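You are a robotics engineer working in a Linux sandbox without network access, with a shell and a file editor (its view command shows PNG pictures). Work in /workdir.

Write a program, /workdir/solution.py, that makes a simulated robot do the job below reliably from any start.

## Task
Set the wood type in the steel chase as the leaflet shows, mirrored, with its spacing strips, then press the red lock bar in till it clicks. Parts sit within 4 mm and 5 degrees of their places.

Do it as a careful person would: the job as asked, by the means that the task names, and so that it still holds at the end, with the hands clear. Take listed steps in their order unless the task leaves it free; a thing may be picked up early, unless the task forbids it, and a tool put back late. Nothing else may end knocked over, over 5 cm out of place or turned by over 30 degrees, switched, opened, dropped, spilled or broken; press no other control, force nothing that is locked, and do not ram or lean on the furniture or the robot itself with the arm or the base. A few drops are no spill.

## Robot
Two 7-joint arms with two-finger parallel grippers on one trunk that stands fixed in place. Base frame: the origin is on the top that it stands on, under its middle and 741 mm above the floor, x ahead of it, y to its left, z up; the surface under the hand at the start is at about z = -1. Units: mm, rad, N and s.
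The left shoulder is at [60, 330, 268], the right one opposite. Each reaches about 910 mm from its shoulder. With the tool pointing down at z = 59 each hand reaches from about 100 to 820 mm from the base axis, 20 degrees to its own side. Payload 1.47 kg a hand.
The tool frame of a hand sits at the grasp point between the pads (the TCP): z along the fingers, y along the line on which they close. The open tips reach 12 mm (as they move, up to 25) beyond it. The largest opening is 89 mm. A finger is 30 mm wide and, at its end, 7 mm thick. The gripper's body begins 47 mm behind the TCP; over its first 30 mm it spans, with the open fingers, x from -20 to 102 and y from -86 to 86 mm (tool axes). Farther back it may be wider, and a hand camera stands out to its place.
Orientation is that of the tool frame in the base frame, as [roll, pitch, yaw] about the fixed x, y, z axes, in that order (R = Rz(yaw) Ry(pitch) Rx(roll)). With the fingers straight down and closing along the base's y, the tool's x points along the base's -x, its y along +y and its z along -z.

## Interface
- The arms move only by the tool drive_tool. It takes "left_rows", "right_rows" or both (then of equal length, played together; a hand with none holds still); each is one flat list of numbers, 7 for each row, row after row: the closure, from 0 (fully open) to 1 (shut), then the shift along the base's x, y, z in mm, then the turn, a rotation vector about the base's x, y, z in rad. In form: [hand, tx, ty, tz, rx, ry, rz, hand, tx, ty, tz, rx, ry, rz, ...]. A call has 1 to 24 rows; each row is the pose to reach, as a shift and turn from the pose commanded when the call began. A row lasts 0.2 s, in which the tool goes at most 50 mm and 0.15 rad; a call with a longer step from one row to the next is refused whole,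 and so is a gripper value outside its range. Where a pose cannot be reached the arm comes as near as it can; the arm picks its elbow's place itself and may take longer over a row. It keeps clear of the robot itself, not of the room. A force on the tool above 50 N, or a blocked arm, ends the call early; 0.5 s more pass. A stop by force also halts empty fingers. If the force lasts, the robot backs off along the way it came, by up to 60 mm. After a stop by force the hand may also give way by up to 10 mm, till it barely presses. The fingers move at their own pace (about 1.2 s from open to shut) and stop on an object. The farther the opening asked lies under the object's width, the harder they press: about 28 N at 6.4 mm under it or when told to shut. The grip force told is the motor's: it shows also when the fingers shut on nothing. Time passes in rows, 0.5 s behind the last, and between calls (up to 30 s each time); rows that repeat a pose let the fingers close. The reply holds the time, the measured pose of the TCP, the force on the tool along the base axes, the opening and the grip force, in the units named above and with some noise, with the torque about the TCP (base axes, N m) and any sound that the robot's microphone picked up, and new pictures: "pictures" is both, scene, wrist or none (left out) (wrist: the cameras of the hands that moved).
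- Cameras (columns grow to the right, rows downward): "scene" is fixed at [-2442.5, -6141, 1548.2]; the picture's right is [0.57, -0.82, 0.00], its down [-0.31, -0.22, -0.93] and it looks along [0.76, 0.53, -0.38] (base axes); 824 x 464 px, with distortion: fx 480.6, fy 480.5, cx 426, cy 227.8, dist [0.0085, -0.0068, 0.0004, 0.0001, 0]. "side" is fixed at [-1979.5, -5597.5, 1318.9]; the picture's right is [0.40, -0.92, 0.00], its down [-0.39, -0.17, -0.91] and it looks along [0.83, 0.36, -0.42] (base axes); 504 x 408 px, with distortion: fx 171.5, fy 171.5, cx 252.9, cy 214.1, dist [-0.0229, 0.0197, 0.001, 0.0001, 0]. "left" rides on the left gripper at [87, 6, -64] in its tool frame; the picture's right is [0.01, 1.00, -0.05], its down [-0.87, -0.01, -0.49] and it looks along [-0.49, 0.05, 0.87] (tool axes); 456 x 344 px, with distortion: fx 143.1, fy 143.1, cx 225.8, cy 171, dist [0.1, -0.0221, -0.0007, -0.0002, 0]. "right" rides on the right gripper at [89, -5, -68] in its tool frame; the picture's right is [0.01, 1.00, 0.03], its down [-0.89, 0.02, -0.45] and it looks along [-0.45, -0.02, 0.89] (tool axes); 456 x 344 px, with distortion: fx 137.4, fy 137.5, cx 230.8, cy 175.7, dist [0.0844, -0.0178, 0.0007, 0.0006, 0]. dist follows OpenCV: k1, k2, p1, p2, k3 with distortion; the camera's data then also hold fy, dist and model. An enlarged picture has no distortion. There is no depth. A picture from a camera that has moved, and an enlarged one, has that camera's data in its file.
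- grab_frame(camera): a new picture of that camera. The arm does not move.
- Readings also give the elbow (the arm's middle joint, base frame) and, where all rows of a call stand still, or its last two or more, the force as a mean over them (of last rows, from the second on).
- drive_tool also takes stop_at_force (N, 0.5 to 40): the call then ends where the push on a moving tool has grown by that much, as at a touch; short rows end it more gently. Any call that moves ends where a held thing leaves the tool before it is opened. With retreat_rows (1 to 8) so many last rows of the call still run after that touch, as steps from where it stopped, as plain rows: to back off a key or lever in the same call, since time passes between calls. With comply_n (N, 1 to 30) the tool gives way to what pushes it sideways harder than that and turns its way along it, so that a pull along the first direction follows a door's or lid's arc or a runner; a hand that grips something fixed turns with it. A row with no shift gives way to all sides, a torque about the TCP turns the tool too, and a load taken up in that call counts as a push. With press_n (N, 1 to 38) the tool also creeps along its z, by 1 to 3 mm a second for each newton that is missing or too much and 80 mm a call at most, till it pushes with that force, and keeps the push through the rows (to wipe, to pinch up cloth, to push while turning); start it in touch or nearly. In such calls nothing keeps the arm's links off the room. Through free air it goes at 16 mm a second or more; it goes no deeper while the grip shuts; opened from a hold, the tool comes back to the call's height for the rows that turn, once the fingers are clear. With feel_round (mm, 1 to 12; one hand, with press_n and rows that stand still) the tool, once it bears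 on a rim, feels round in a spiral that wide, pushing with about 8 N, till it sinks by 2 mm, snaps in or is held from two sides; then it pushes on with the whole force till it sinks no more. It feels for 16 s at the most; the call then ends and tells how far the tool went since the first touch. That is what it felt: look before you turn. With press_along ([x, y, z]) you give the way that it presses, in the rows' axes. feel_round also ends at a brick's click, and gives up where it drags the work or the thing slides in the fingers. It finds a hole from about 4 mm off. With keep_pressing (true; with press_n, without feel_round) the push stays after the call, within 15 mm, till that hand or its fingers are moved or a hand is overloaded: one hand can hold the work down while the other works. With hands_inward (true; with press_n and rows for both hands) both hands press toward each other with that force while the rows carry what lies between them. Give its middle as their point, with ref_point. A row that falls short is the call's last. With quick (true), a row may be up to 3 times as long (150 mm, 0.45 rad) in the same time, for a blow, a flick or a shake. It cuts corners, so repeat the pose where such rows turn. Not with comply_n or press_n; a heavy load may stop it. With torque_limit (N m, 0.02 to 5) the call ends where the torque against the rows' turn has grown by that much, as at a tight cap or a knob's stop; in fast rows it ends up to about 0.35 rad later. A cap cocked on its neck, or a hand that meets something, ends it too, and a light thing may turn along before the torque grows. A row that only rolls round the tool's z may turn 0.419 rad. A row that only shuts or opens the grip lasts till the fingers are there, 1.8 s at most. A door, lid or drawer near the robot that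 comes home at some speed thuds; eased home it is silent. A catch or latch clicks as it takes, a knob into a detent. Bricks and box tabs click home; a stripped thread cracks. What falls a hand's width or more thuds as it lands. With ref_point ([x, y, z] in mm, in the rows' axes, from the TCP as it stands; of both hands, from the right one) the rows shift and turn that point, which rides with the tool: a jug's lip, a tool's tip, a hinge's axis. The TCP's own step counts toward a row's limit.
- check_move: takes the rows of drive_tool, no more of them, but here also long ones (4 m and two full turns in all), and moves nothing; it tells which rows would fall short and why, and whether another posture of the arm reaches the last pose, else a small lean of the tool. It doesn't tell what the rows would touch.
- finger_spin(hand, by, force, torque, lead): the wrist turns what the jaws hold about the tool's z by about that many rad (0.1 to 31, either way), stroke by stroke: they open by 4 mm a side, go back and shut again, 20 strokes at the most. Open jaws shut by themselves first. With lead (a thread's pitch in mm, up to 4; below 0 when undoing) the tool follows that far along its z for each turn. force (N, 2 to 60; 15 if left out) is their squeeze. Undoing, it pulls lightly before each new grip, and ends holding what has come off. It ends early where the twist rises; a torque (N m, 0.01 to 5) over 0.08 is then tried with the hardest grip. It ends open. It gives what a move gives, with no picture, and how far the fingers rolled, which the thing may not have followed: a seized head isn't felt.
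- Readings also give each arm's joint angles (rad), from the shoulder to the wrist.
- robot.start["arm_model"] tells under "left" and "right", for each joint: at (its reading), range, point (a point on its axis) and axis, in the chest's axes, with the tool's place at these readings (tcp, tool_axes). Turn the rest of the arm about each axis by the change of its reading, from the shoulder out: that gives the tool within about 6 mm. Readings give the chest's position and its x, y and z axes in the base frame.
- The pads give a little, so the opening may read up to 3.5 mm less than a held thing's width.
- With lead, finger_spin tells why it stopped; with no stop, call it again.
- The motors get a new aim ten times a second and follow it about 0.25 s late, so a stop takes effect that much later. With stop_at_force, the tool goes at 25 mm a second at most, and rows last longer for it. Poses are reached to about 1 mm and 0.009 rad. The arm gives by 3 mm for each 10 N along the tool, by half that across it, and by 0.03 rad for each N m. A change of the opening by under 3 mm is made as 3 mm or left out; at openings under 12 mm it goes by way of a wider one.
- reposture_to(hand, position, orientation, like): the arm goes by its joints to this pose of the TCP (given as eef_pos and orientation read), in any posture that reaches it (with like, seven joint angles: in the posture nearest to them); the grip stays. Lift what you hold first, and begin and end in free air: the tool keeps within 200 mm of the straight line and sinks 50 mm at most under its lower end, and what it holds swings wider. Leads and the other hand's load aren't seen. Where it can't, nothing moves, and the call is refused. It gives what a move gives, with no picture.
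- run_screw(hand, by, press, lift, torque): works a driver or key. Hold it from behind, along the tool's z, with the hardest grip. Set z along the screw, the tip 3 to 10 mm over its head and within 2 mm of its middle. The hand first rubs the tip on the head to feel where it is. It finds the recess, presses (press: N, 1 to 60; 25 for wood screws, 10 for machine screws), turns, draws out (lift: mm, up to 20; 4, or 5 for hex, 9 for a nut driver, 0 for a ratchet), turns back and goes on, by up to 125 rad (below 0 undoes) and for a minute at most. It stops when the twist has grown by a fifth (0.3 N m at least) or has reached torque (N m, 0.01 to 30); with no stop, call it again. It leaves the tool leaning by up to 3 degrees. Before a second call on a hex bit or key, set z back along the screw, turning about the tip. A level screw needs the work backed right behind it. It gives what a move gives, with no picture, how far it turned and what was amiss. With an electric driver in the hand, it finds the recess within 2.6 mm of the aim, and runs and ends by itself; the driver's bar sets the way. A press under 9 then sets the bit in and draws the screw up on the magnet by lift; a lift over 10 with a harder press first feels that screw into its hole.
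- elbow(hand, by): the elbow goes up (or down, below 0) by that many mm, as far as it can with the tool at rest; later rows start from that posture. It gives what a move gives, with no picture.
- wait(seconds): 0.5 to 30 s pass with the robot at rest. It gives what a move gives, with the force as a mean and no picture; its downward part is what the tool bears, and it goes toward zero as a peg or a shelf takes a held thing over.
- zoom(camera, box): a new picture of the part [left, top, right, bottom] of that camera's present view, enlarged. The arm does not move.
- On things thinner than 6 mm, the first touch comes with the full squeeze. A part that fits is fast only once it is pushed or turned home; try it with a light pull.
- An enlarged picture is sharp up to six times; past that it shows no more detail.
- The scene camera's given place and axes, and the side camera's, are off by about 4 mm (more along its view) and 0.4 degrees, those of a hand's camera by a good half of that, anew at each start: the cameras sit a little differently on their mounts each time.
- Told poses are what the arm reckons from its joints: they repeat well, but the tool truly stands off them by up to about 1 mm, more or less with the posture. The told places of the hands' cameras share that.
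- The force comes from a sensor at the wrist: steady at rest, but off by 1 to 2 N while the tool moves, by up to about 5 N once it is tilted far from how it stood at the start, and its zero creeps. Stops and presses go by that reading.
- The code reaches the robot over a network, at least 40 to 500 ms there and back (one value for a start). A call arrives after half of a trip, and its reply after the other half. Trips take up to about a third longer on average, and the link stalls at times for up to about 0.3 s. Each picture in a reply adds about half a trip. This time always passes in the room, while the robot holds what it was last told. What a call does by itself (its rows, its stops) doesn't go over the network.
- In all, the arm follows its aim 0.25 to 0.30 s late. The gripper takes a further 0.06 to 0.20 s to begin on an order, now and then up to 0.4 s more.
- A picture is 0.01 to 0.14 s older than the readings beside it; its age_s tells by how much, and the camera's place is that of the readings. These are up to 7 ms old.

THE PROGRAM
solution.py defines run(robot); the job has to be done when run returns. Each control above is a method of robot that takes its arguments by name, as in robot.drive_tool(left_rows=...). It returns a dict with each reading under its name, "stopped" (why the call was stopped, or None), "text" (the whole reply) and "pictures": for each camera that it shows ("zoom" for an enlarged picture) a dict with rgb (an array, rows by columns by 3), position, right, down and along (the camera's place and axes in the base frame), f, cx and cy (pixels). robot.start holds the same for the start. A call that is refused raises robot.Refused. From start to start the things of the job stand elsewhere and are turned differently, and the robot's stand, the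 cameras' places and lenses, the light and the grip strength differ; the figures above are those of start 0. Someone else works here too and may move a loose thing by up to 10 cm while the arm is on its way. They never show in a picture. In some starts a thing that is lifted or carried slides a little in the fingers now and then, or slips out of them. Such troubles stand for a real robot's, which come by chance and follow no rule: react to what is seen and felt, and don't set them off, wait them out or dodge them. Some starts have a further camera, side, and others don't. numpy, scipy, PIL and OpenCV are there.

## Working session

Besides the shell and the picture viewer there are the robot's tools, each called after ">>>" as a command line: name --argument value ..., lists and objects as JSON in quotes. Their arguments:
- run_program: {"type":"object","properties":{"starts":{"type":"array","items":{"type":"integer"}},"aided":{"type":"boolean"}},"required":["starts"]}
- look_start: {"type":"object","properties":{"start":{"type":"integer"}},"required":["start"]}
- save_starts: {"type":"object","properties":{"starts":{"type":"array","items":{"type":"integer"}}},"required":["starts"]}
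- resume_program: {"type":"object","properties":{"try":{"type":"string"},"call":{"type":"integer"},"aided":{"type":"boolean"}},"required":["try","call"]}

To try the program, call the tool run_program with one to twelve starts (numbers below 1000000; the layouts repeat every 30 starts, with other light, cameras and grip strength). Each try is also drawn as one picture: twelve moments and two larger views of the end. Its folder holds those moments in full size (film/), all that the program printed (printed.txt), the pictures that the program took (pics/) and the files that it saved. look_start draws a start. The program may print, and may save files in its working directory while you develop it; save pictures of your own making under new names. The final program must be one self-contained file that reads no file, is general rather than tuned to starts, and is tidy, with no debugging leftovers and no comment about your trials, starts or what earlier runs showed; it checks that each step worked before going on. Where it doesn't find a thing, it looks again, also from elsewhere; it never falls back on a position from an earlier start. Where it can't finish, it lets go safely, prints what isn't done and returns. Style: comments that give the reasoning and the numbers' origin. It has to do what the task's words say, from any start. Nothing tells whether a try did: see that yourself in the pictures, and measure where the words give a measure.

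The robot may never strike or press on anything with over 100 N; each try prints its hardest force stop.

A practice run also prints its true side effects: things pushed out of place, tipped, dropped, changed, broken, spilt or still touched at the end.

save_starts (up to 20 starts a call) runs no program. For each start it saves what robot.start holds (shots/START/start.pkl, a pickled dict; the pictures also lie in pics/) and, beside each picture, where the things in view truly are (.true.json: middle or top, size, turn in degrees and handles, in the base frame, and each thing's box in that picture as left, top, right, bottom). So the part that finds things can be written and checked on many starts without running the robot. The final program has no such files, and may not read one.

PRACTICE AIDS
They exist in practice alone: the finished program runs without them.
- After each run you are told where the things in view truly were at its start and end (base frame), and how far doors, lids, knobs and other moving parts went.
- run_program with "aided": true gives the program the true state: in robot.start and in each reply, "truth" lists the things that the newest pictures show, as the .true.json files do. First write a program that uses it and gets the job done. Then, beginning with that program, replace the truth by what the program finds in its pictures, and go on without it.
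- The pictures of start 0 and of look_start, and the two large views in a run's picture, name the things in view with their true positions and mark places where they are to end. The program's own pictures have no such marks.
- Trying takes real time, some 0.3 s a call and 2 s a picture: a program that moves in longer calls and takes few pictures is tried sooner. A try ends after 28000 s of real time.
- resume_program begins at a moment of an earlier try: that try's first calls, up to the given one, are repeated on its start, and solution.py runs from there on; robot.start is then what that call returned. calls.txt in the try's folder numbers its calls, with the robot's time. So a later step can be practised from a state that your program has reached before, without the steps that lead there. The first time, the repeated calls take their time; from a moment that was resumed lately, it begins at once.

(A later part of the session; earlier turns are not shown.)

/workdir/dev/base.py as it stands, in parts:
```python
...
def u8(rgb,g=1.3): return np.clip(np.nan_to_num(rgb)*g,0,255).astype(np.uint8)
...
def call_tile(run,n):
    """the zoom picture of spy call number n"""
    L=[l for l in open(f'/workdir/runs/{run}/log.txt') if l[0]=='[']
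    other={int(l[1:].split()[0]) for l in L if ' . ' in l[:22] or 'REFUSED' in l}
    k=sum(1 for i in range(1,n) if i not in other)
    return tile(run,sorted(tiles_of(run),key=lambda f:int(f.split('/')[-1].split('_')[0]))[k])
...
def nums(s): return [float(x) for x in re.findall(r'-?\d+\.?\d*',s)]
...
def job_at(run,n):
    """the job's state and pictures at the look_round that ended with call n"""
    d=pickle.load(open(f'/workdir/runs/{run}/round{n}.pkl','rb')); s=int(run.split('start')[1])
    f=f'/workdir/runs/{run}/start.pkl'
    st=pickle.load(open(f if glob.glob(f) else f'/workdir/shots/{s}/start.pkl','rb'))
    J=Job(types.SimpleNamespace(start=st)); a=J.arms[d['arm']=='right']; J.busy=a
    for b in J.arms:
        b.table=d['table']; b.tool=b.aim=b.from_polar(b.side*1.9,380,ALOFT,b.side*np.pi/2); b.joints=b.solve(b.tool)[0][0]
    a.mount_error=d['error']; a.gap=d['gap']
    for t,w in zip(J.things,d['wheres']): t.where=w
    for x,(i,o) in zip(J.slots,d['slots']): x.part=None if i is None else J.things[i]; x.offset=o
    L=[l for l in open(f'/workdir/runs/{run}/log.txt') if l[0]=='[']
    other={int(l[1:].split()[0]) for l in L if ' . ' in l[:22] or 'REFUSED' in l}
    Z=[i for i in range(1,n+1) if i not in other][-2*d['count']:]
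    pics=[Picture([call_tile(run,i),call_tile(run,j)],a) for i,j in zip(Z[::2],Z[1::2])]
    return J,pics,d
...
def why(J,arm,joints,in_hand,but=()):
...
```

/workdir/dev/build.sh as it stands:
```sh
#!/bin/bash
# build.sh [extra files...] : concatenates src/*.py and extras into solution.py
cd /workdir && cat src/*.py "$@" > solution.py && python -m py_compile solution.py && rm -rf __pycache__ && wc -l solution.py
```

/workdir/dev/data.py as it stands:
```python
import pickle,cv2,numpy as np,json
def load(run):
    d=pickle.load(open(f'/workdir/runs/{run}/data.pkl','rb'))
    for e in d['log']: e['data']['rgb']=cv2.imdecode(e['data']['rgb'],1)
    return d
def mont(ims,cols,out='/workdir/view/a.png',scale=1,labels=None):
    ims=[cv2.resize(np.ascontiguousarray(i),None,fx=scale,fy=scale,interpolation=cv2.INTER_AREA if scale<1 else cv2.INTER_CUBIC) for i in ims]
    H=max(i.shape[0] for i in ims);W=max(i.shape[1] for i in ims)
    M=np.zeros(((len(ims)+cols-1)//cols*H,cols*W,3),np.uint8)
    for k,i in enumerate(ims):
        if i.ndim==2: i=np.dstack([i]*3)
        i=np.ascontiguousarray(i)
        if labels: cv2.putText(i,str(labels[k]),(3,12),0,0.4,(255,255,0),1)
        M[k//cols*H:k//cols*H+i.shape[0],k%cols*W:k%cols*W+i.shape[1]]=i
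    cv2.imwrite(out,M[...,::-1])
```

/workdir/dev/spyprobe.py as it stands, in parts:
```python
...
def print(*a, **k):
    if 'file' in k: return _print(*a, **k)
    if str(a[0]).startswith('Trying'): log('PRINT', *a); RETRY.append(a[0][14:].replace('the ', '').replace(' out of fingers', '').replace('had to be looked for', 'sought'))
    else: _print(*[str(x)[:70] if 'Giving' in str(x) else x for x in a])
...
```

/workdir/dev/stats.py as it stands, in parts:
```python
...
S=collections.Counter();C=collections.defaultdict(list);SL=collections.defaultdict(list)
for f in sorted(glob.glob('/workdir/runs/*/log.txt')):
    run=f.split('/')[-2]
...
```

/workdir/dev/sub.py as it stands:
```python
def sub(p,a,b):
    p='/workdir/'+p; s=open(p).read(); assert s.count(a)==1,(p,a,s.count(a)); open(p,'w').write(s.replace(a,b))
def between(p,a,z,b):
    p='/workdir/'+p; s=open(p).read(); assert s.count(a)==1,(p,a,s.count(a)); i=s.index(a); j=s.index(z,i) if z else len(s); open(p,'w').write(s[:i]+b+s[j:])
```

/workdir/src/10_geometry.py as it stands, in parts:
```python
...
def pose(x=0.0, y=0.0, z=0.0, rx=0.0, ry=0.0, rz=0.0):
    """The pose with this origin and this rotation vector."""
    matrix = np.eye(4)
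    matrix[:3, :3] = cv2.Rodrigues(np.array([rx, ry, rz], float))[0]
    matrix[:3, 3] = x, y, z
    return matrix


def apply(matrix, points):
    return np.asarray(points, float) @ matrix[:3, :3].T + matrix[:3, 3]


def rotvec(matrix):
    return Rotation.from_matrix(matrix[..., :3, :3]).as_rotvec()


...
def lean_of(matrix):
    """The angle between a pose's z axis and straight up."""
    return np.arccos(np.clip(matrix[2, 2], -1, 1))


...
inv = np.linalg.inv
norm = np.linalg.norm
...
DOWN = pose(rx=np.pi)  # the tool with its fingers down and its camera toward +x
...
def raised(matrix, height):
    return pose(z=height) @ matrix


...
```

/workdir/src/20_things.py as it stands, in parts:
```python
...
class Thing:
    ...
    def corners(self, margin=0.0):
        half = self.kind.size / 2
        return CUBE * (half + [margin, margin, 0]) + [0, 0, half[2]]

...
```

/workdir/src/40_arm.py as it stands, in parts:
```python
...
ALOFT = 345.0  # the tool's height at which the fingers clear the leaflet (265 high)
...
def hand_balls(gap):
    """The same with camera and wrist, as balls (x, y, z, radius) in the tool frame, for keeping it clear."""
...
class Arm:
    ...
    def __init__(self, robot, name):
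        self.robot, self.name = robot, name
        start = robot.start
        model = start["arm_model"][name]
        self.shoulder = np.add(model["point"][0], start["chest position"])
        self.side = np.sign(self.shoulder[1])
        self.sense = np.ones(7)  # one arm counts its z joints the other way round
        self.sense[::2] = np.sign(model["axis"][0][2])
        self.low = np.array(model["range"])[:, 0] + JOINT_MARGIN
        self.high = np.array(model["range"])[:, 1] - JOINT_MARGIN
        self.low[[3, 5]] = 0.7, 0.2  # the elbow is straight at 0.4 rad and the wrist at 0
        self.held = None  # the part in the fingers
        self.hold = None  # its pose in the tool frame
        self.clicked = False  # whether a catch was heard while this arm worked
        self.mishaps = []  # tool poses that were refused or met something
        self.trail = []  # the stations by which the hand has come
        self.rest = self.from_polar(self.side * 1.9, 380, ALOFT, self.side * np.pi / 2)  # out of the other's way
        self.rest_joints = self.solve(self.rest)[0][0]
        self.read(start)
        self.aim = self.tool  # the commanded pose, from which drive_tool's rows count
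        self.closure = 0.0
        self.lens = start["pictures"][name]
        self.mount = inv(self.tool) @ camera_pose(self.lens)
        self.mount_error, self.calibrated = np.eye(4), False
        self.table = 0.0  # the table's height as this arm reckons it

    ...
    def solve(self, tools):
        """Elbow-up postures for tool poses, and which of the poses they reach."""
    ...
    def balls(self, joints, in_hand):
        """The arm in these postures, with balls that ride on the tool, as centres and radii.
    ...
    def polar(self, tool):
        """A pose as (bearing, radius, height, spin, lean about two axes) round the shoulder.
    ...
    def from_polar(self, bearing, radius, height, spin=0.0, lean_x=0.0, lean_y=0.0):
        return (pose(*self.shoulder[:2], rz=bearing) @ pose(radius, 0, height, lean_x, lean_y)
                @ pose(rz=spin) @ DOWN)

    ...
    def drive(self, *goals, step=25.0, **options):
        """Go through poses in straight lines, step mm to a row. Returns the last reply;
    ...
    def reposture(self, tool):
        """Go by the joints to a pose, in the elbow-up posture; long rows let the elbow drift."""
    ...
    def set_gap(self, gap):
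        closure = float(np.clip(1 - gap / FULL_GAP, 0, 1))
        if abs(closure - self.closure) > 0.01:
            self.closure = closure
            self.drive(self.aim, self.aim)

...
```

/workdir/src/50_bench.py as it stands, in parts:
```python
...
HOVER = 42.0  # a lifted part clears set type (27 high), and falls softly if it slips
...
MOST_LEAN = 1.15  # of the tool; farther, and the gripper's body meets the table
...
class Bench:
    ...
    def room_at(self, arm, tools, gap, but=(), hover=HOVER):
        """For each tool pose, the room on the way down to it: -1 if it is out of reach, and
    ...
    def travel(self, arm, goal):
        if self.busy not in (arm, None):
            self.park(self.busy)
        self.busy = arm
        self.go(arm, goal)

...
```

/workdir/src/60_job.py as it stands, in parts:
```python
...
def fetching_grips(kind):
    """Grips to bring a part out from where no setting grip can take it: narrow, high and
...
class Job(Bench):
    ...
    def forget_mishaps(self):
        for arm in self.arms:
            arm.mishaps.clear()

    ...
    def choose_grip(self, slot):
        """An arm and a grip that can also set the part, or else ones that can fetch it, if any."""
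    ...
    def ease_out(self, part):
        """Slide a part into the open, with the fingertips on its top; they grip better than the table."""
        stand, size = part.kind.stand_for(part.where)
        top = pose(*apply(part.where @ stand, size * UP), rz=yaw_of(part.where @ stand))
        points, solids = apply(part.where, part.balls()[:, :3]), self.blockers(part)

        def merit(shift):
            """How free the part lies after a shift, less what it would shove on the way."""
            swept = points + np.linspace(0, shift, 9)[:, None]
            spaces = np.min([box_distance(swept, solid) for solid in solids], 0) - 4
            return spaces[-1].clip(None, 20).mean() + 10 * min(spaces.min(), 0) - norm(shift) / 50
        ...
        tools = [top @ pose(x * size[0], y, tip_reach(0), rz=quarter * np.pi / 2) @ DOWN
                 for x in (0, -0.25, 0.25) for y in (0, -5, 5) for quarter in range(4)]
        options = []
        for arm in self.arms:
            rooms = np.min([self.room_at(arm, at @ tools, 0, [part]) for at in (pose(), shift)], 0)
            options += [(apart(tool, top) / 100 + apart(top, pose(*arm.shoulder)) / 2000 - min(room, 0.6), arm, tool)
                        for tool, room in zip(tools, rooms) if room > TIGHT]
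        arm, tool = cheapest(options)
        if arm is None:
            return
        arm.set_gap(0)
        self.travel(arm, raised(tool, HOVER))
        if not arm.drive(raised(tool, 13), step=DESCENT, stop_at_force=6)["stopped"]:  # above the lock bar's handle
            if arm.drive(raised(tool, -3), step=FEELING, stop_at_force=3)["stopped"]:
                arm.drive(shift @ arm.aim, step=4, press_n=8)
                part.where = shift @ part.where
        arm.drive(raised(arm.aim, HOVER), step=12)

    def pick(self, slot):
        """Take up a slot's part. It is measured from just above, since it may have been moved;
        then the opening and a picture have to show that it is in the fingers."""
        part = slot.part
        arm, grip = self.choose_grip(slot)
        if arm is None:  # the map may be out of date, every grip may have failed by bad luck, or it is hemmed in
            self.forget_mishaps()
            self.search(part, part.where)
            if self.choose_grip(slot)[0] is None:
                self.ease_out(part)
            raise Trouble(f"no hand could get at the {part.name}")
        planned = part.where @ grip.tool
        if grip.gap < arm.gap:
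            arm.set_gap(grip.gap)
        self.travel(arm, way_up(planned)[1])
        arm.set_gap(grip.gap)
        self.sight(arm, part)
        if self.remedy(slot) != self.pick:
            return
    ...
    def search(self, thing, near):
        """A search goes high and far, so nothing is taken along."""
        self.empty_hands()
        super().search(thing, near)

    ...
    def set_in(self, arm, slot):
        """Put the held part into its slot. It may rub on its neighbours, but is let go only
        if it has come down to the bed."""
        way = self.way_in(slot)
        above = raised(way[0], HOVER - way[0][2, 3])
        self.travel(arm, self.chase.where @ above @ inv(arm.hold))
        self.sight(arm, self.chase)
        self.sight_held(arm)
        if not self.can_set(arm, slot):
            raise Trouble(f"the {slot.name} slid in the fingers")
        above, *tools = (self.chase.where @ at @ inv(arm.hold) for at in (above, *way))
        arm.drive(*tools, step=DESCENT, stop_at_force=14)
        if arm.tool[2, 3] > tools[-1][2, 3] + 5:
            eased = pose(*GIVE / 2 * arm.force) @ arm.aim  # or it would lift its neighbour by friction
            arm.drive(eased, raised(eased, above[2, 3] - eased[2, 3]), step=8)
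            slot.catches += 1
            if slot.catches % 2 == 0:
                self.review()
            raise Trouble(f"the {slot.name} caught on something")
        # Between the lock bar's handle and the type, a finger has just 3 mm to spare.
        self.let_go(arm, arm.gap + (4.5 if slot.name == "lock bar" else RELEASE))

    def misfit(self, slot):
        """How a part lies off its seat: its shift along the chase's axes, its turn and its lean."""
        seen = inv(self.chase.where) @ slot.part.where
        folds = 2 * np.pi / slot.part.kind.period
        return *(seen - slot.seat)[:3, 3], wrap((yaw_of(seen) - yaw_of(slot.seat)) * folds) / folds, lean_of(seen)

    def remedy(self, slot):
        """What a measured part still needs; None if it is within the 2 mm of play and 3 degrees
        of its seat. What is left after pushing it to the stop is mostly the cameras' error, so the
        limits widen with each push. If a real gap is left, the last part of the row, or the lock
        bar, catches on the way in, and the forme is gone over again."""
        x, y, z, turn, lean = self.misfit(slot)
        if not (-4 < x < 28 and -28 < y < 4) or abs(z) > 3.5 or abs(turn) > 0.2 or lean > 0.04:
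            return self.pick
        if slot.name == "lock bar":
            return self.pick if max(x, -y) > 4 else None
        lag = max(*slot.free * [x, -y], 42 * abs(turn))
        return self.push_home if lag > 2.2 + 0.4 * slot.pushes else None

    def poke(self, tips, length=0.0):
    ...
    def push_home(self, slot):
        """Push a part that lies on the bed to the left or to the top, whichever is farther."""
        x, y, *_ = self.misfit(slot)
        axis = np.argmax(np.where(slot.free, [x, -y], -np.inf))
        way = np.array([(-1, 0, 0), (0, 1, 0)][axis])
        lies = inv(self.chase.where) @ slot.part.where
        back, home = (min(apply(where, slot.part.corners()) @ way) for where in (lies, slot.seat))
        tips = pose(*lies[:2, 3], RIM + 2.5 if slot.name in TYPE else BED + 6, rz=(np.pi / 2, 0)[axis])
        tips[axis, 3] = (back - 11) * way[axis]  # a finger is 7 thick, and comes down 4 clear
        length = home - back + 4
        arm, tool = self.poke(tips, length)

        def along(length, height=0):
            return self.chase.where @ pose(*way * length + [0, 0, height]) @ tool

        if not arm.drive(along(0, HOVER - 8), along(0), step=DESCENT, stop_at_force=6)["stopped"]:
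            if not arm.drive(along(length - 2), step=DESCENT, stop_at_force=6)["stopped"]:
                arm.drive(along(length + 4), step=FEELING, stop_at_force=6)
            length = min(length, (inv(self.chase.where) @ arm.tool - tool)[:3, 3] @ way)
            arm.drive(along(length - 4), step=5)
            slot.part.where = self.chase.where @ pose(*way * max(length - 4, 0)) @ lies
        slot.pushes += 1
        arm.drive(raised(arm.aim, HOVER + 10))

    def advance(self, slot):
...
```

>>> resume_program --try "037_start64" --call 243

```text
start 64: the program ran to its end; ended at 602 s after 201 calls; force stops 0; side effects: none; picture: runs/038_start64/film.png
truly, at the start (base frame, mm): steel chase middle [245.0, -228.0, 5.0], turned -178.0 degrees; green spacing strip middle [436.0, -367.0, 3.0], turned -85.0 degrees; brown spacing strip middle [231.0, 275.0, 3.0], turned -19.0 degrees; brown spacing strip middle [462.0, 74.0, 3.0], turned 20.0 degrees; wood letter c middle [144.0, 138.0, 8.0], turned -73.0 degrees; wood letter u middle [426.0, -676.0, 8.0], turned 106.0 degrees; wood letter r middle [329.0, 95.0, 8.0], turned -92.0 degrees; wood letter r middle [307.0, -538.0, 8.0], turned 60.0 degrees; wood letter y middle [414.0, -21.0, 8.0], turned -89.0 degrees; wood letter w middle [161.0, 76.0, 8.0], turned 3.0 degrees; wood letter e middle [222.0, -528.0, 8.0], turned 113.0 degrees; wood letter e middle [233.0, -62.0, 8.0], turned 38.0 degrees; wood letter k middle [419.0, -159.0, 8.0], turned -103.0 degrees; star block middle [174.0, -75.0, 8.0], turned -108.0 degrees; lock bar middle [538.0, -610.0, 7.0], turned 85.0 degrees; leaflet middle [625.0, -180.0, 129.0], turned -87.0 degrees
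truly, at the end (base frame, mm): steel chase middle [245.0, -228.0, 5.0], turned -178.0 degrees; green spacing strip middle [325.0, -226.0, 7.0], turned 2.0 degrees; brown spacing strip middle [231.0, 275.0, 3.0], turned -19.0 degrees; brown spacing strip middle [237.0, -293.0, 7.0], turned -178.0 degrees; wood letter c middle [144.0, 138.0, 8.0], turned -73.0 degrees; wood letter u middle [426.0, -676.0, 8.0], turned 106.0 degrees; wood letter r middle [229.0, -260.0, 12.0], turned -179.0 degrees; wood letter r middle [264.0, -261.0, 12.0], turned -178.0 degrees; wood letter y middle [298.0, -260.0, 12.0], turned -178.0 degrees; wood letter w middle [161.0, 76.0, 8.0], turned 3.0 degrees; wood letter e middle [222.0, -528.0, 8.0], turned 113.0 degrees; wood letter e middle [233.0, -62.0, 8.0], turned 38.0 degrees; wood letter k middle [419.0, -159.0, 8.0], turned -103.0 degrees; star block middle [174.0, -75.0, 8.0], turned -108.0 degrees; lock bar middle [538.0, -610.0, 7.0], turned 85.0 degrees; wood letter a middle [306.0, -382.0, 8.0], turned -92.0 degrees
osture 150 room 0.36 [-1.36  0.42 -0.07  1.94  0.04  0.79 -0.2 ] | left hand would fall short: row 16, 17, 18, 19, 20, 21, 22, 23, 24 (row 16: the arm would meet the other arm; 
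82 1.0 1.1 reposture 150 room 0.39 [-1.4   0.41 -0.02  1.94  0.01  0.79 -1.28] | left hand would fall short: row 16, 17, 18, 19, 20, 21, 22, 23, 24 (row 16: the arm would meet the other arm; 
82 1.0 2.2 reposture 158 room 0.39 [-1.37  0.4  -0.04  1.97  0.02  0.78 -2.38] | left hand would fall short: row 16, 17, 18, 19, 20, 21, 22, 23, 24 (row 16: the arm would meet the other arm; 
150 0.45 -2.2 reposture 182 room 0.43 [-1.25  0.52 -0.05  1.56  0.04  1.06  2.03] | left hand would fall short: row 12, 13, 14, 15, 16, 17, 18, 19, 20, 21, 22, 23, 24 (row 12: the arm would meet
150 0.45 -1.1 reposture 214 room 0.61 [-1.2   0.5  -0.06  1.59  0.04  1.05  0.98] | left hand would fall short: row 9, 10, 11, 12, 13, 14, 15, 16, 17, 18, 19, 20, 21, 22, 23, 24 (row 9: the arm 
150 0.45 0 reposture 182 room 0.74 [-1.3   0.52  0.    1.56 -0.    1.06 -0.14] | left hand would fall short: row 12, 13, 14, 15, 16, 17, 18, 19, 20, 21, 22, 23, 24 (row 12: the arm would meet
150 0.45 1.1 reposture 182 room 0.72 [-1.27  0.52 -0.04  1.56  0.02  1.06 -1.26] | left hand would fall short: row 12, 13, 14, 15, 16, 17, 18, 19, 20, 21, 22, 23, 24 (row 12: the arm would meet
150 0.45 2.2 reposture 182 room 0.77 [-1.27  0.52 -0.03  1.56  0.02  1.06 -2.36] | left hand would fall short: row 12, 13, 14, 15, 16, 17, 18, 19, 20, 21, 22, 23, 24 (row 12: the arm would meet
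150 1.0 -2.2 reposture 158 room 0.46 [-1.36  0.29 -0.06  1.9   0.02  0.95  2.02] | left hand would fall short: row 16, 17, 18, 19, 20, 21, 22, 23, 24 (row 16: the arm would meet the other arm; 
150 1.0 -1.1 reposture 166 room -0.07 [-1.31  0.27 -0.1   1.93  0.04  0.94  0.92] | left hand would fall short: row 14, 15, 16, 17, 18, 19, 20, 21, 22, 23, 24 (row 14: the arm would meet the oth
150 1.0 0 reposture 158 room 0.43 [-1.38  0.29 -0.03  1.9   0.01  0.95 -0.17] | left hand would fall short: row 16, 17, 18, 19, 20, 21, 22, 23, 24 (row 16: the arm would meet the other arm; 
150 1.0 1.1 reposture 158 room 0.5 [-1.4   0.29 -0.01  1.9   0.01  0.95 -1.27] | left hand would fall short: row 15, 16, 17, 18, 19, 20, 21, 22, 23, 24 (row 15: the arm would meet the other a
150 1.0 2.2 reposture 158 room 0.37 [-1.37  0.29 -0.05  1.9   0.02  0.95 -2.38] | left hand would fall short: row 16, 17, 18, 19, 20, 21, 22, 23, 24 (row 16: the arm would meet the other arm; 
[]
```

```bash
cd /workdir; sed -E 's/row ([0-9]+)(, [0-9]+)+/row \1../; s/left hand would fall short: //' runs/038_start64/printed.txt | cut -c1-700 | awk 'NR<=2{print; next}{print substr($0,1,125)}' | head -14; cd dev; python - <<'E'
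from base import *
J,p,d=job_at('037_start64',243); a,o=J.arms
oc,orr=o.balls(o.rest_joints[None],hand_balls(89)[:7]); print(np.c_[oc[0],orr][:6])
for l in open('/workdir/runs/038_start64/printed.txt'):
    if 'reposture' in l and '[' in l and l[0].isdigit():
        v=nums(l[:l.index('|')]); q=np.array(v[-7:]); c,r=a.balls(q[None],hand_balls(0))
        dd=norm(c[0][:,None]-oc[0],axis=-1)-r[:,None]-orr; i=np.unravel_index(dd.argmin(),dd.shape)
        ax=np.hypot(*(c[0][:,:2]-o.shoulder[:2]).T)
        print(v[:4],'other',round(dd.min()),tuple(map(int,i)),'wrist',c[0][9].round(),'to axis',ax[9].round(),'to shoulder',norm(c[0][9]-o.shoulder).round(),'cam',ax[10].round(),'b8',ax[8].round(),c[0][8][2].round())
E
```

```text
row 13.. (row 13: the arm would meet the other arm; short by 9.0 mm and 0.0 rad; no clear posture reaches the last pose from here) ['stopped', 'text', 'left hand would fall short', 'pictures']
82 0.45 -2.2 reposture 182 room 0.45 [-1.25  0.61 -0.05  1.63  0.04  0.91  2.03] | row 13.. (row 13: the arm would meet the
82 0.45 -1.1 reposture 182 room 0.26 [-1.28  0.61 -0.02  1.63  0.01  0.91  0.95] | row 13.. (row 13: the arm would meet the
82 0.45 0 reposture 182 room 0.73 [-1.25  0.61 -0.05  1.62  0.04  0.91 -0.17] | row 13.. (row 13: the arm would meet the
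82 0.45 1.1 reposture 182 room 0.76 [-1.28  0.61 -0.02  1.63  0.01  0.91 -1.25] | row 13.. (row 13: the arm would meet the
82 0.45 2.2 reposture 182 room 0.77 [-1.28  0.61 -0.02  1.63  0.01  0.9  -2.35] | row 13.. (row 13: the arm would meet the
82 1.0 -2.2 reposture 158 room 0.47 [-1.45  0.4   0.04  1.96 -0.02  0.78  2.05] | row 16.. (row 16: the arm would meet the ot
82 1.0 -1.1 reposture 174 room 0.03 [-1.38  0.36 -0.01  2.02  0.01  0.76  0.95] | row 13.. (row 13: the arm would meet the
82 1.0 0 reposture 150 room 0.36 [-1.36  0.42 -0.07  1.94  0.04  0.79 -0.2 ] | row 16.. (row 16: the arm would meet the other
82 1.0 1.1 reposture 150 room 0.39 [-1.4   0.41 -0.02  1.94  0.01  0.79 -1.28] | row 16.. (row 16: the arm would meet the oth
82 1.0 2.2 reposture 158 room 0.39 [-1.37  0.4  -0.04  1.97  0.02  0.78 -2.38] | row 16.. (row 16: the arm would meet the oth
150 0.45 -2.2 reposture 182 room 0.43 [-1.25  0.52 -0.05  1.56  0.04  1.06  2.03] | row 12.. (row 12: the arm would meet
150 0.45 -1.1 reposture 214 room 0.61 [-1.2   0.5  -0.06  1.59  0.04  1.05  0.98] | row 9.. (row 9: the arm 
150 0.45 0 reposture 182 room 0.74 [-1.3   0.52  0.    1.56 -0.    1.06 -0.14] | row 12.. (row 12: the arm would meet
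[[  60.   -330.    268.     55.  ]
 [ -15.7  -304.14  268.     52.  ]
 [  -8.33 -282.54  334.17   48.  ]
 [  36.91 -273.87  400.35   55.  ]
 [  79.08 -274.15  469.78   55.  ]
 [  74.84 -286.56  562.11   85.  ]]
[82.0, 0.45, -2.2, 182.0] other 83 (10, 0) wrist [ 207. -177.  327.] to axis 213.0 to shoulder 221.0 cam 126.0 b8 253.0 377.0
[82.0, 0.45, -1.1, 182.0] other 68 (10, 0) wrist [ 204. -178.  326.] to axis 209.0 to shoulder 217.0 cam 106.0 b8 250.0 377.0
[82.0, 0.45, 0.0, 182.0] other 88 (9, 3) wrist [ 208. -178.  330.] to axis 212.0 to shoulder 221.0 cam 205.0 b8 252.0 380.0
[82.0, 0.45, 1.1, 182.0] other 86 (13, 0) wrist [ 204. -178.  326.] to axis 209.0 to shoulder 217.0 cam 265.0 b8 250.0 377.0
[82.0, 0.45, 2.2, 182.0] other 86 (9, 3) wrist [ 204. -178.  326.] to axis 209.0 to shoulder 217.0 cam 261.0 b8 250.0 377.0
[82.0, 1.0, -2.2, 158.0] other 49 (16, 3) wrist [ 131. -123.  329.] to axis 219.0 to shoulder 227.0 cam 159.0 b8 271.0 387.0
[82.0, 1.0, -1.1, 174.0] other 53 (10, 0) wrist [ 140. -107.  329.] to axis 237.0 to shoulder 244.0 cam 88.0 b8 288.0 389.0
[82.0, 1.0, 0.0, 150.0] other 43 (16, 3) wrist [ 129. -128.  326.] to axis 213.0 to shoulder 221.0 cam 114.0 b8 267.0 384.0
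[82.0, 1.0, 1.1, 150.0] other 44 (16, 3) wrist [ 131. -128.  330.] to axis 214.0 to shoulder 223.0 cam 206.0 b8 268.0 388.0
[82.0, 1.0, 2.2, 158.0] other 53 (16, 3) wrist [ 135. -121.  326.] to axis 223.0 to shoulder 230.0 cam 252.0 b8 275.0 385.0
[150.0, 0.45, -2.2, 182.0] other 51 (10, 0) wrist [ 208. -177.  397.] to axis 213.0 to shoulder 249.0 cam 126.0 b8 257.0 437.0
[150.0, 0.45, -1.1, 214.0] other 59 (10, 0) wrist [ 227. -165.  398.] to axis 235.0 to shoulder 268.0 cam 135.0 b8 275.0 438.0
[150.0, 0.45, 0.0, 182.0] other 51 (9, 4) wrist [ 201. -179.  397.] to axis 207.0 to shoulder 244.0 cam 198.0 b8 252.0 437.0
[150.0, 0.45, 1.1, 182.0] other 51 (9, 4) wrist [ 201. -179.  397.] to axis 207.0 to shoulder 244.0 cam 261.0 b8 253.0 437.0
[150.0, 0.45, 2.2, 182.0] other 55 (9, 4) wrist [ 205. -178.  397.] to axis 210.0 to shoulder 247.0 cam 263.0 b8 255.0 437.0
[150.0, 1.0, -2.2, 158.0] other 21 (16, 4) wrist [ 132. -122.  398.] to axis 220.0 to shoulder 256.0 cam 160.0 b8 282.0 446.0
[150.0, 1.0, -1.1, 166.0] other 6 (10, 0) wrist [ 137. -114.  398.] to axis 229.0 to shoulder 263.0 cam 79.0 b8 290.0 446.0
[150.0, 1.0, 0.0, 158.0] other 24 (16, 4) wrist [ 135. -122.  398.] to axis 221.0 to shoulder 257.0 cam 125.0 b8 282.0 446.0
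[150.0, 1.0, 1.1, 158.0] other 23 (16, 4) wrist [ 134. -122.  398.] to axis 221.0 to shoulder 256.0 cam 213.0 b8 282.0 446.0
[150.0, 1.0, 2.2, 158.0] other 21 (16, 4) wrist [ 132. -122.  398.] to axis 220.0 to shoulder 255.0 cam 247.0 b8 281.0 446.0
```

```bash
cd /workdir/dev; python mkprobe.py 037_start64 243 'probe(J, robot)'; cat >> spyprobe.py <<'E'
import re
def probe(J, robot):
  for a, other in (J.arms, J.arms[::-1]):
    a.set_gap(0)
    def rows(tools): return np.ravel([[a.closure, *(t[:3, 3] - a.aim[:3, 3]), *rotvec(t @ inv(a.aim))] for t in tools]).tolist()
    b, r = a.polar(pose(250, -a.side * 100, 100) @ DOWN)[:2]
    J.travel(a, a.from_polar(b, r, 100, a.side * 1.5))
    for bearing, radius, height in ((1.9, 380, 345), (1.9, 560, 345), (1.3, 380, 345), (1.3, 560, 345), (2.5, 380, 345), (2.5, 560, 345), (3.0, 560, 345)):
        try: other.reposture(other.from_polar(other.side * bearing, radius, height, other.side * np.pi / 2))
        except robot.Refused: print('refused'); continue
        out = []
        for ang in (-0.3, 0, 0.3, 0.6, 0.9, 1.2):
            u = np.array([np.cos(ang), a.side * np.sin(ang)]); ds = np.arange(250, 106, -6); tools = []
            for d in ds:
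                b, r = a.polar(pose(*other.shoulder[:2] + d * u, 80) @ DOWN)[:2]; tools.append(a.from_polar(b, r, 80, a.side * 1.5))
            t = robot.check_move(**{a.name + '_rows': rows(tools)})['text']; m = re.search(r'\(row (\d+): ([^;]*)', t)
            out.append(f'{ds[int(m.group(1)) - 1]}{"" if "other arm" in m.group(2) else m.group(2)[-8:]}' if m else '-')
        print(a.name[0], bearing, radius, *out)
    other.reposture(other.rest)
E
cd ..; dev/build.sh dev/spyprobe.py
```

```text
2044 solution.py
```

>>> resume_program --try "037_start64" --call 243

```text
start 64: the program ran to its end; ended at 533 s after 112 calls; force stops 0; side effects: none; picture: runs/039_start64/film.png
truly, at the start (base frame, mm): steel chase middle [245.0, -228.0, 5.0], turned -178.0 degrees; green spacing strip middle [436.0, -367.0, 3.0], turned -85.0 degrees; brown spacing strip middle [231.0, 275.0, 3.0], turned -19.0 degrees; brown spacing strip middle [462.0, 74.0, 3.0], turned 20.0 degrees; wood letter c middle [144.0, 138.0, 8.0], turned -73.0 degrees; wood letter u middle [426.0, -676.0, 8.0], turned 106.0 degrees; wood letter r middle [329.0, 95.0, 8.0], turned -92.0 degrees; wood letter r middle [307.0, -538.0, 8.0], turned 60.0 degrees; wood letter y middle [414.0, -21.0, 8.0], turned -89.0 degrees; wood letter w middle [161.0, 76.0, 8.0], turned 3.0 degrees; wood letter e middle [222.0, -528.0, 8.0], turned 113.0 degrees; wood letter e middle [233.0, -62.0, 8.0], turned 38.0 degrees; wood letter k middle [419.0, -159.0, 8.0], turned -103.0 degrees; star block middle [174.0, -75.0, 8.0], turned -108.0 degrees; lock bar middle [538.0, -610.0, 7.0], turned 85.0 degrees; leaflet middle [625.0, -180.0, 129.0], turned -87.0 degrees
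truly, at the end (base frame, mm): steel chase middle [245.0, -228.0, 5.0], turned -178.0 degrees; green spacing strip middle [325.0, -226.0, 7.0], turned 2.0 degrees; brown spacing strip middle [231.0, 275.0, 3.0], turned -19.0 degrees; brown spacing strip middle [237.0, -293.0, 7.0], turned -178.0 degrees; wood letter c middle [144.0, 138.0, 8.0], turned -73.0 degrees; wood letter u middle [426.0, -676.0, 8.0], turned 106.0 degrees; wood letter r middle [229.0, -260.0, 12.0], turned -179.0 degrees; wood letter r middle [264.0, -261.0, 12.0], turned -178.0 degrees; wood letter y middle [298.0, -260.0, 12.0], turned -178.0 degrees; wood letter w middle [161.0, 76.0, 8.0], turned 3.0 degrees; wood letter e middle [222.0, -528.0, 8.0], turned 113.0 degrees; wood letter e middle [233.0, -62.0, 8.0], turned 38.0 degrees; wood letter k middle [419.0, -159.0, 8.0], turned -103.0 degrees; star block middle [174.0, -75.0, 8.0], turned -108.0 degrees; lock bar middle [538.0, -610.0, 7.0], turned 85.0 degrees; red poster ink tin middle [615.0, 150.0, 27.0], turned -72.0 degrees
l 1.9 380 250tretched 178 172 166 148 124
l 1.9 560 250tretched 166 142 124 112t's body 112t's body
l 1.3 380 250tretched 172 178 172 172 166
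l 1.3 560 250tretched 178 172 166 154 130
l 2.5 380 250tretched 172 154 124 118 124
l 2.5 560 250tretched 124t's body 124t's body 118t's body - 112
l 3.0 560 250tretched 124t's body 124t's body 118t's body 112 118
r 1.9 380 250tretched 178 172 166 148 124
r 1.9 560 250tretched 166 142 124 112t's body 112t's body
r 1.3 380 250tretched 172 178 172 172 166
r 1.3 560 250tretched 178 172 166 160 130
r 2.5 380 250tretched 172 154 124 118 124
r 2.5 560 250tretched 124t's body 124t's body 118t's body - 118
r 3.0 560 250tretched 124t's body 124t's body 118t's body 112 118
[]
```

```bash
cd /workdir/dev; python - <<'E'
from base import *
ims=[]
for l in range(30):
    c=[r for r in sorted(glob.glob('/workdir/runs/*')) if int(r.split('start')[1])%30==l and len(glob.glob(r+'/film/*.png'))>=10]
    f=sorted(glob.glob(c[-1]+'/film/*.png'))[8]; im=cv2.imread(f)[20:380,60:580]; im=cv2.resize(im,(312,216),interpolation=cv2.INTER_AREA)
    cv2.putText(im,str(l),(4,18),0,.6,(0,255,255),2); ims.append(im)
cv2.imwrite('/tmp/a.png',np.vstack([np.hstack(ims[i:i+6]) for i in range(0,30,6)]))
E
```

```text
(no output)
```

View /tmp/a.png

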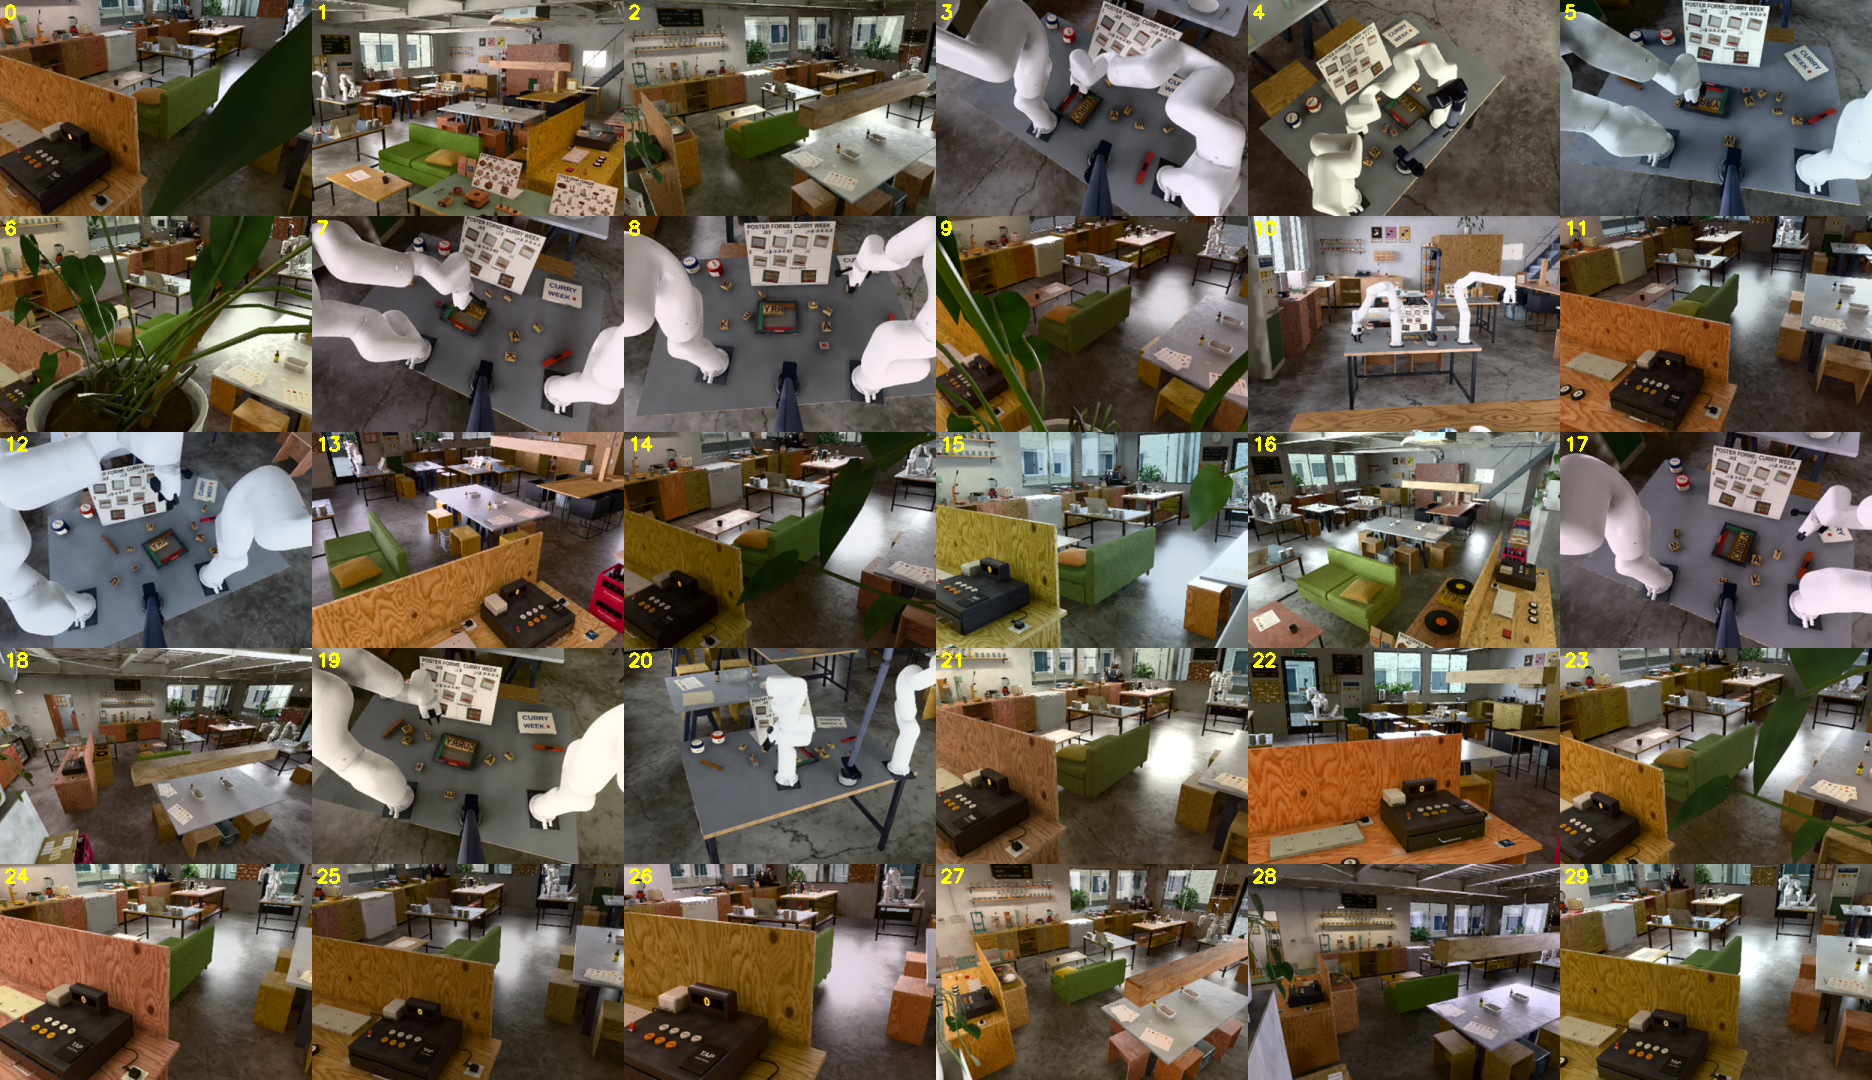

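```bash
cd /workdir/dev; cat > /tmp/e.py <<'E'
from sub import *
sub('src/40_arm.py','''        self.rest = self.from_polar(self.side * 1.9, 380, ALOFT, self.side * np.pi / 2)  # out of the other's way
''','''        # It waits stretched out to the rear: a folded arm's elbow would be in the other's way.
        self.rest = self.from_polar(self.side * 2.45, 550, ALOFT, self.side * np.pi / 2)
''')
E
PYTHONPATH=.:$PYTHONPATH python /tmp/e.py; sed -i 's/b.tool=b.aim=b.from_polar(b.side\*1.9,380,ALOFT,b.side\*np.pi\/2)/b.tool=b.aim=b.rest/' base.py; python - <<'E'
from base import *
J,pics,d=job_at('037_start172',675); slot=J.slots[-1]; part=slot.part
part.where=pose(161.44,-206.84,11.78,-.767,.684,-1.332)
L=inv(J.chase.where)@part.where; print(L, apply(L,part.corners())[:4])
print(J.choose_grip(slot))
out=[]
for arm in J.arms:
    for g in fetching_grips(part.kind):
        t=part.where@g.tool
        if lean_of(t@DOWN)<MOST_LEAN:
            q,good=arm.solve(t)
            if good[0]: out.append((round(J.room_at(arm,[t],g.gap)[0],2),arm.name,np.array(g.tips),float(g.width),float(g.gap),round(lean_of(t@DOWN),2),why(J,arm,q,hand_balls(g.gap))))
for o in sorted(out,key=lambda o:-o[0])[:6]: print(*o)
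cv2.imwrite('/tmp/a.png',cv2.resize(u8(call_tile('037_start172',666)['rgb']),None,fx=1.5,fy=1.5)[...,::-1])
E
```

```text
[[  1.    -0.    -0.    10.35]
 [  0.     0.59   0.81 -71.84]
 [ -0.    -0.81   0.59  11.35]
 [  0.     0.     0.     1.  ]] [[-68.59 -79.19  21.31]
 [-68.62 -62.17  33.61]
 [-68.7  -65.13   1.86]
 [-68.74 -48.11  14.16]]
(None, None)
-0.73 right [ 0.  0. 17.] 12.0 25.0 0.84 [(-0.73, 'chase', (0, 43)), (-0.34, 'lock bar', (0, 22)), (0.21, 'foot3', (0, 16))]
-0.73 right [-35.   0.  17.] 12.0 25.0 0.75 [(-0.73, 'chase', (0, 43)), (0.38, 'foot3', (0, 16)), (0.77, 'chase', (0, 43))]
-0.73 right [ 0.  0. 17.] 12.0 25.0 0.84 [(-0.73, 'chase', (0, 31)), (-0.34, 'lock bar', (0, 52)), (0.21, 'foot3', (0, 16))]
-0.73 right [-35.   0.  17.] 12.0 25.0 0.75 [(-0.73, 'chase', (0, 31)), (0.38, 'foot3', (0, 16)), (0.77, 'chase', (0, 31))]
-0.75 right [ 0.  0. 17.] 12.0 25.0 0.75 [(-0.75, 'chase', (0, 43)), (-0.34, 'lock bar', (0, 22)), (0.04, 'foot8', (0, 10))]
-0.75 right [ 0.  0. 17.] 12.0 25.0 0.75 [(-0.75, 'chase', (0, 31)), (-0.34, 'lock bar', (0, 52)), (0.75, 'chase', (0, 31))]
```

View /tmp/a.png

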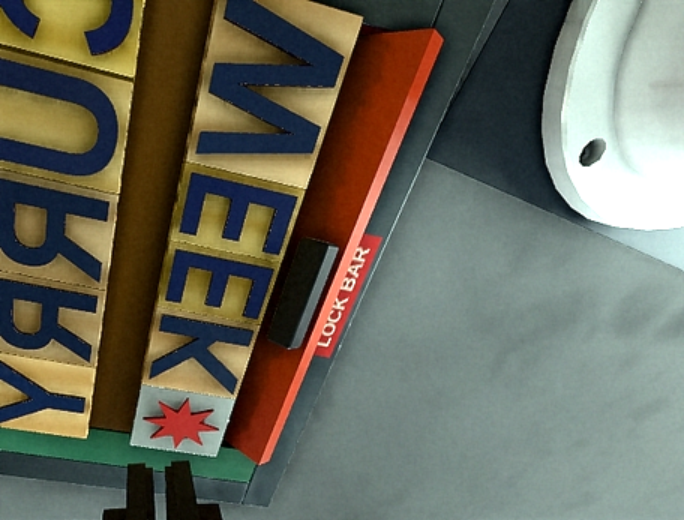

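```bash
cd /workdir/dev; cat > /tmp/e.py <<'E'
from sub import *
sub('src/60_job.py','''        if arm is None:  # the map may be out of date, every grip may have failed by bad luck, or it is hemmed in
            self.forget_mishaps()
            self.search(part, part.where)
            if self.choose_grip(slot)[0] is None:
                self.ease_out(part)
''','''        if arm is None:  # the map may be out of date, it may be hemmed in, or all has failed by bad luck
            self.search(part, part.where)
            if self.choose_grip(slot)[0] is None and not self.ease_out(part):
                self.forget_mishaps()
''')
sub('src/60_job.py','''        """Slide a part into the open, with the fingertips on its top; they grip better than the table."""''','''        """Slide a part into the open, with the fingertips on its top; they grip better than
        the table. False if no hand can try that."""''')
sub('src/60_job.py','''        if arm is None:
            return
        arm.set_gap(0)''','''        if arm is None:
            return False
        arm.set_gap(0)''')
sub('src/60_job.py','''        arm.drive(raised(arm.aim, HOVER), step=12)

    def pick''','''        arm.drive(raised(arm.aim, HOVER), step=12)
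        return True

    def pick''')
sub('src/60_job.py','''        return self.push_home if lag > 2.2 + 0.4 * slot.pushes else None
''','''        if lag < 2.2 + 0.4 * slot.pushes:
            return None
        return self.push_home if slot.pushes < 5 else self.pick
''')
sub('src/60_job.py','''        slot.pushes += 1
        arm.drive(raised(arm.aim, HOVER + 10))''','''        arm.drive(raised(arm.aim, HOVER + 10))''')
sub('src/60_job.py','''        x, y, *_ = self.misfit(slot)
        axis''','''        slot.pushes += 1
        x, y, *_ = self.misfit(slot)
        axis''')
sub('src/60_job.py','''        # Between the lock bar's handle''','''        slot.pushes = 0
        # Between the lock bar's handle''')
E
PYTHONPATH=.:$PYTHONPATH python /tmp/e.py; grep -c . ../runs/037_start172/calls.txt; awk '{k=substr($0,2,4)+0; if (k<=675 && /REFUSED/) c++} END{print c}' ../runs/037_start172/log.txt; python mkprobe.py 037_start172 675 'J.fill(J.slots[-1]); J.insist(J.lock, 6, "x"); J.stand_down()'; cd ..; dev/build.sh dev/spyprobe.py; grep -n " 1269\.. s" runs/037_start172/calls.txt;  grep -n " 1268\.. s" runs/037_start172/calls.txt
```

```text
1629
12
2030 solution.py
661:661 1269.2 s reposture_to
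662:662 1269.5 s zoom
663:663 1269.8 s zoom
```

>>> resume_program --try "037_start172" --call 663 --aided true

```text
start 172: the program ran to its end; ended at 1576 s after 220 calls; force stops 0; side effects: none; picture: runs/040_start172/film.png
truly, at the start (base frame, mm): steel chase middle [231.0, -188.0, 8.0], turned -83.0 degrees; green spacing strip middle [313.0, -399.0, 6.0], turned -156.0 degrees; brown spacing strip middle [326.0, 47.0, 6.0], turned 92.0 degrees; brown spacing strip middle [235.0, 267.0, 6.0], turned 109.0 degrees; wood letter c middle [114.0, -488.0, 12.0], turned -94.0 degrees; wood letter u middle [62.0, -561.0, 12.0], turned 73.0 degrees; wood letter r middle [41.0, -90.0, 12.0], turned -72.0 degrees; wood letter r middle [-73.0, 65.0, 12.0], turned -169.0 degrees; wood letter y middle [71.0, -194.0, 12.0], turned -29.0 degrees; wood letter w middle [108.0, 125.0, 12.0], turned 42.0 degrees; wood letter e middle [220.0, 112.0, 12.0], turned -145.0 degrees; wood letter e middle [138.0, 20.0, 12.0], turned -129.0 degrees; wood letter k middle [83.0, -412.0, 12.0], turned 111.0 degrees; star block middle [201.0, -38.0, 12.0], turned 162.0 degrees; lock bar middle [361.0, -679.0, 10.0], turned 36.0 degrees; leaflet middle [501.0, -146.0, 133.0], turned -83.0 degrees
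truly, at the end (base frame, mm): steel chase middle [231.0, -189.0, 8.0], turned -83.0 degrees; green spacing strip middle [222.0, -109.0, 10.0], turned -83.0 degrees; brown spacing strip middle [297.0, -191.0, 10.0], turned -83.0 degrees; brown spacing strip middle [235.0, -198.0, 10.0], turned -83.0 degrees; wood letter c middle [274.0, -260.0, 16.0], turned -83.0 degrees; wood letter u middle [270.0, -230.0, 16.0], turned -83.0 degrees; wood letter r middle [263.0, -167.0, 16.0], turned -83.0 degrees; wood letter r middle [267.0, -199.0, 16.0], turned -83.0 degrees; wood letter y middle [259.0, -133.0, 16.0], turned -83.0 degrees; wood letter w middle [211.0, -258.0, 16.0], turned -83.0 degrees; wood letter e middle [207.0, -224.0, 16.0], turned -83.0 degrees; wood letter e middle [204.0, -200.0, 16.0], turned -83.0 degrees; wood letter k middle [201.0, -171.0, 16.0], turned -83.0 degrees; star block middle [197.0, -138.0, 16.0], turned 97.0 degrees; lock bar middle [171.0, -206.0, 15.0], turned -83.0 degrees
[]
```

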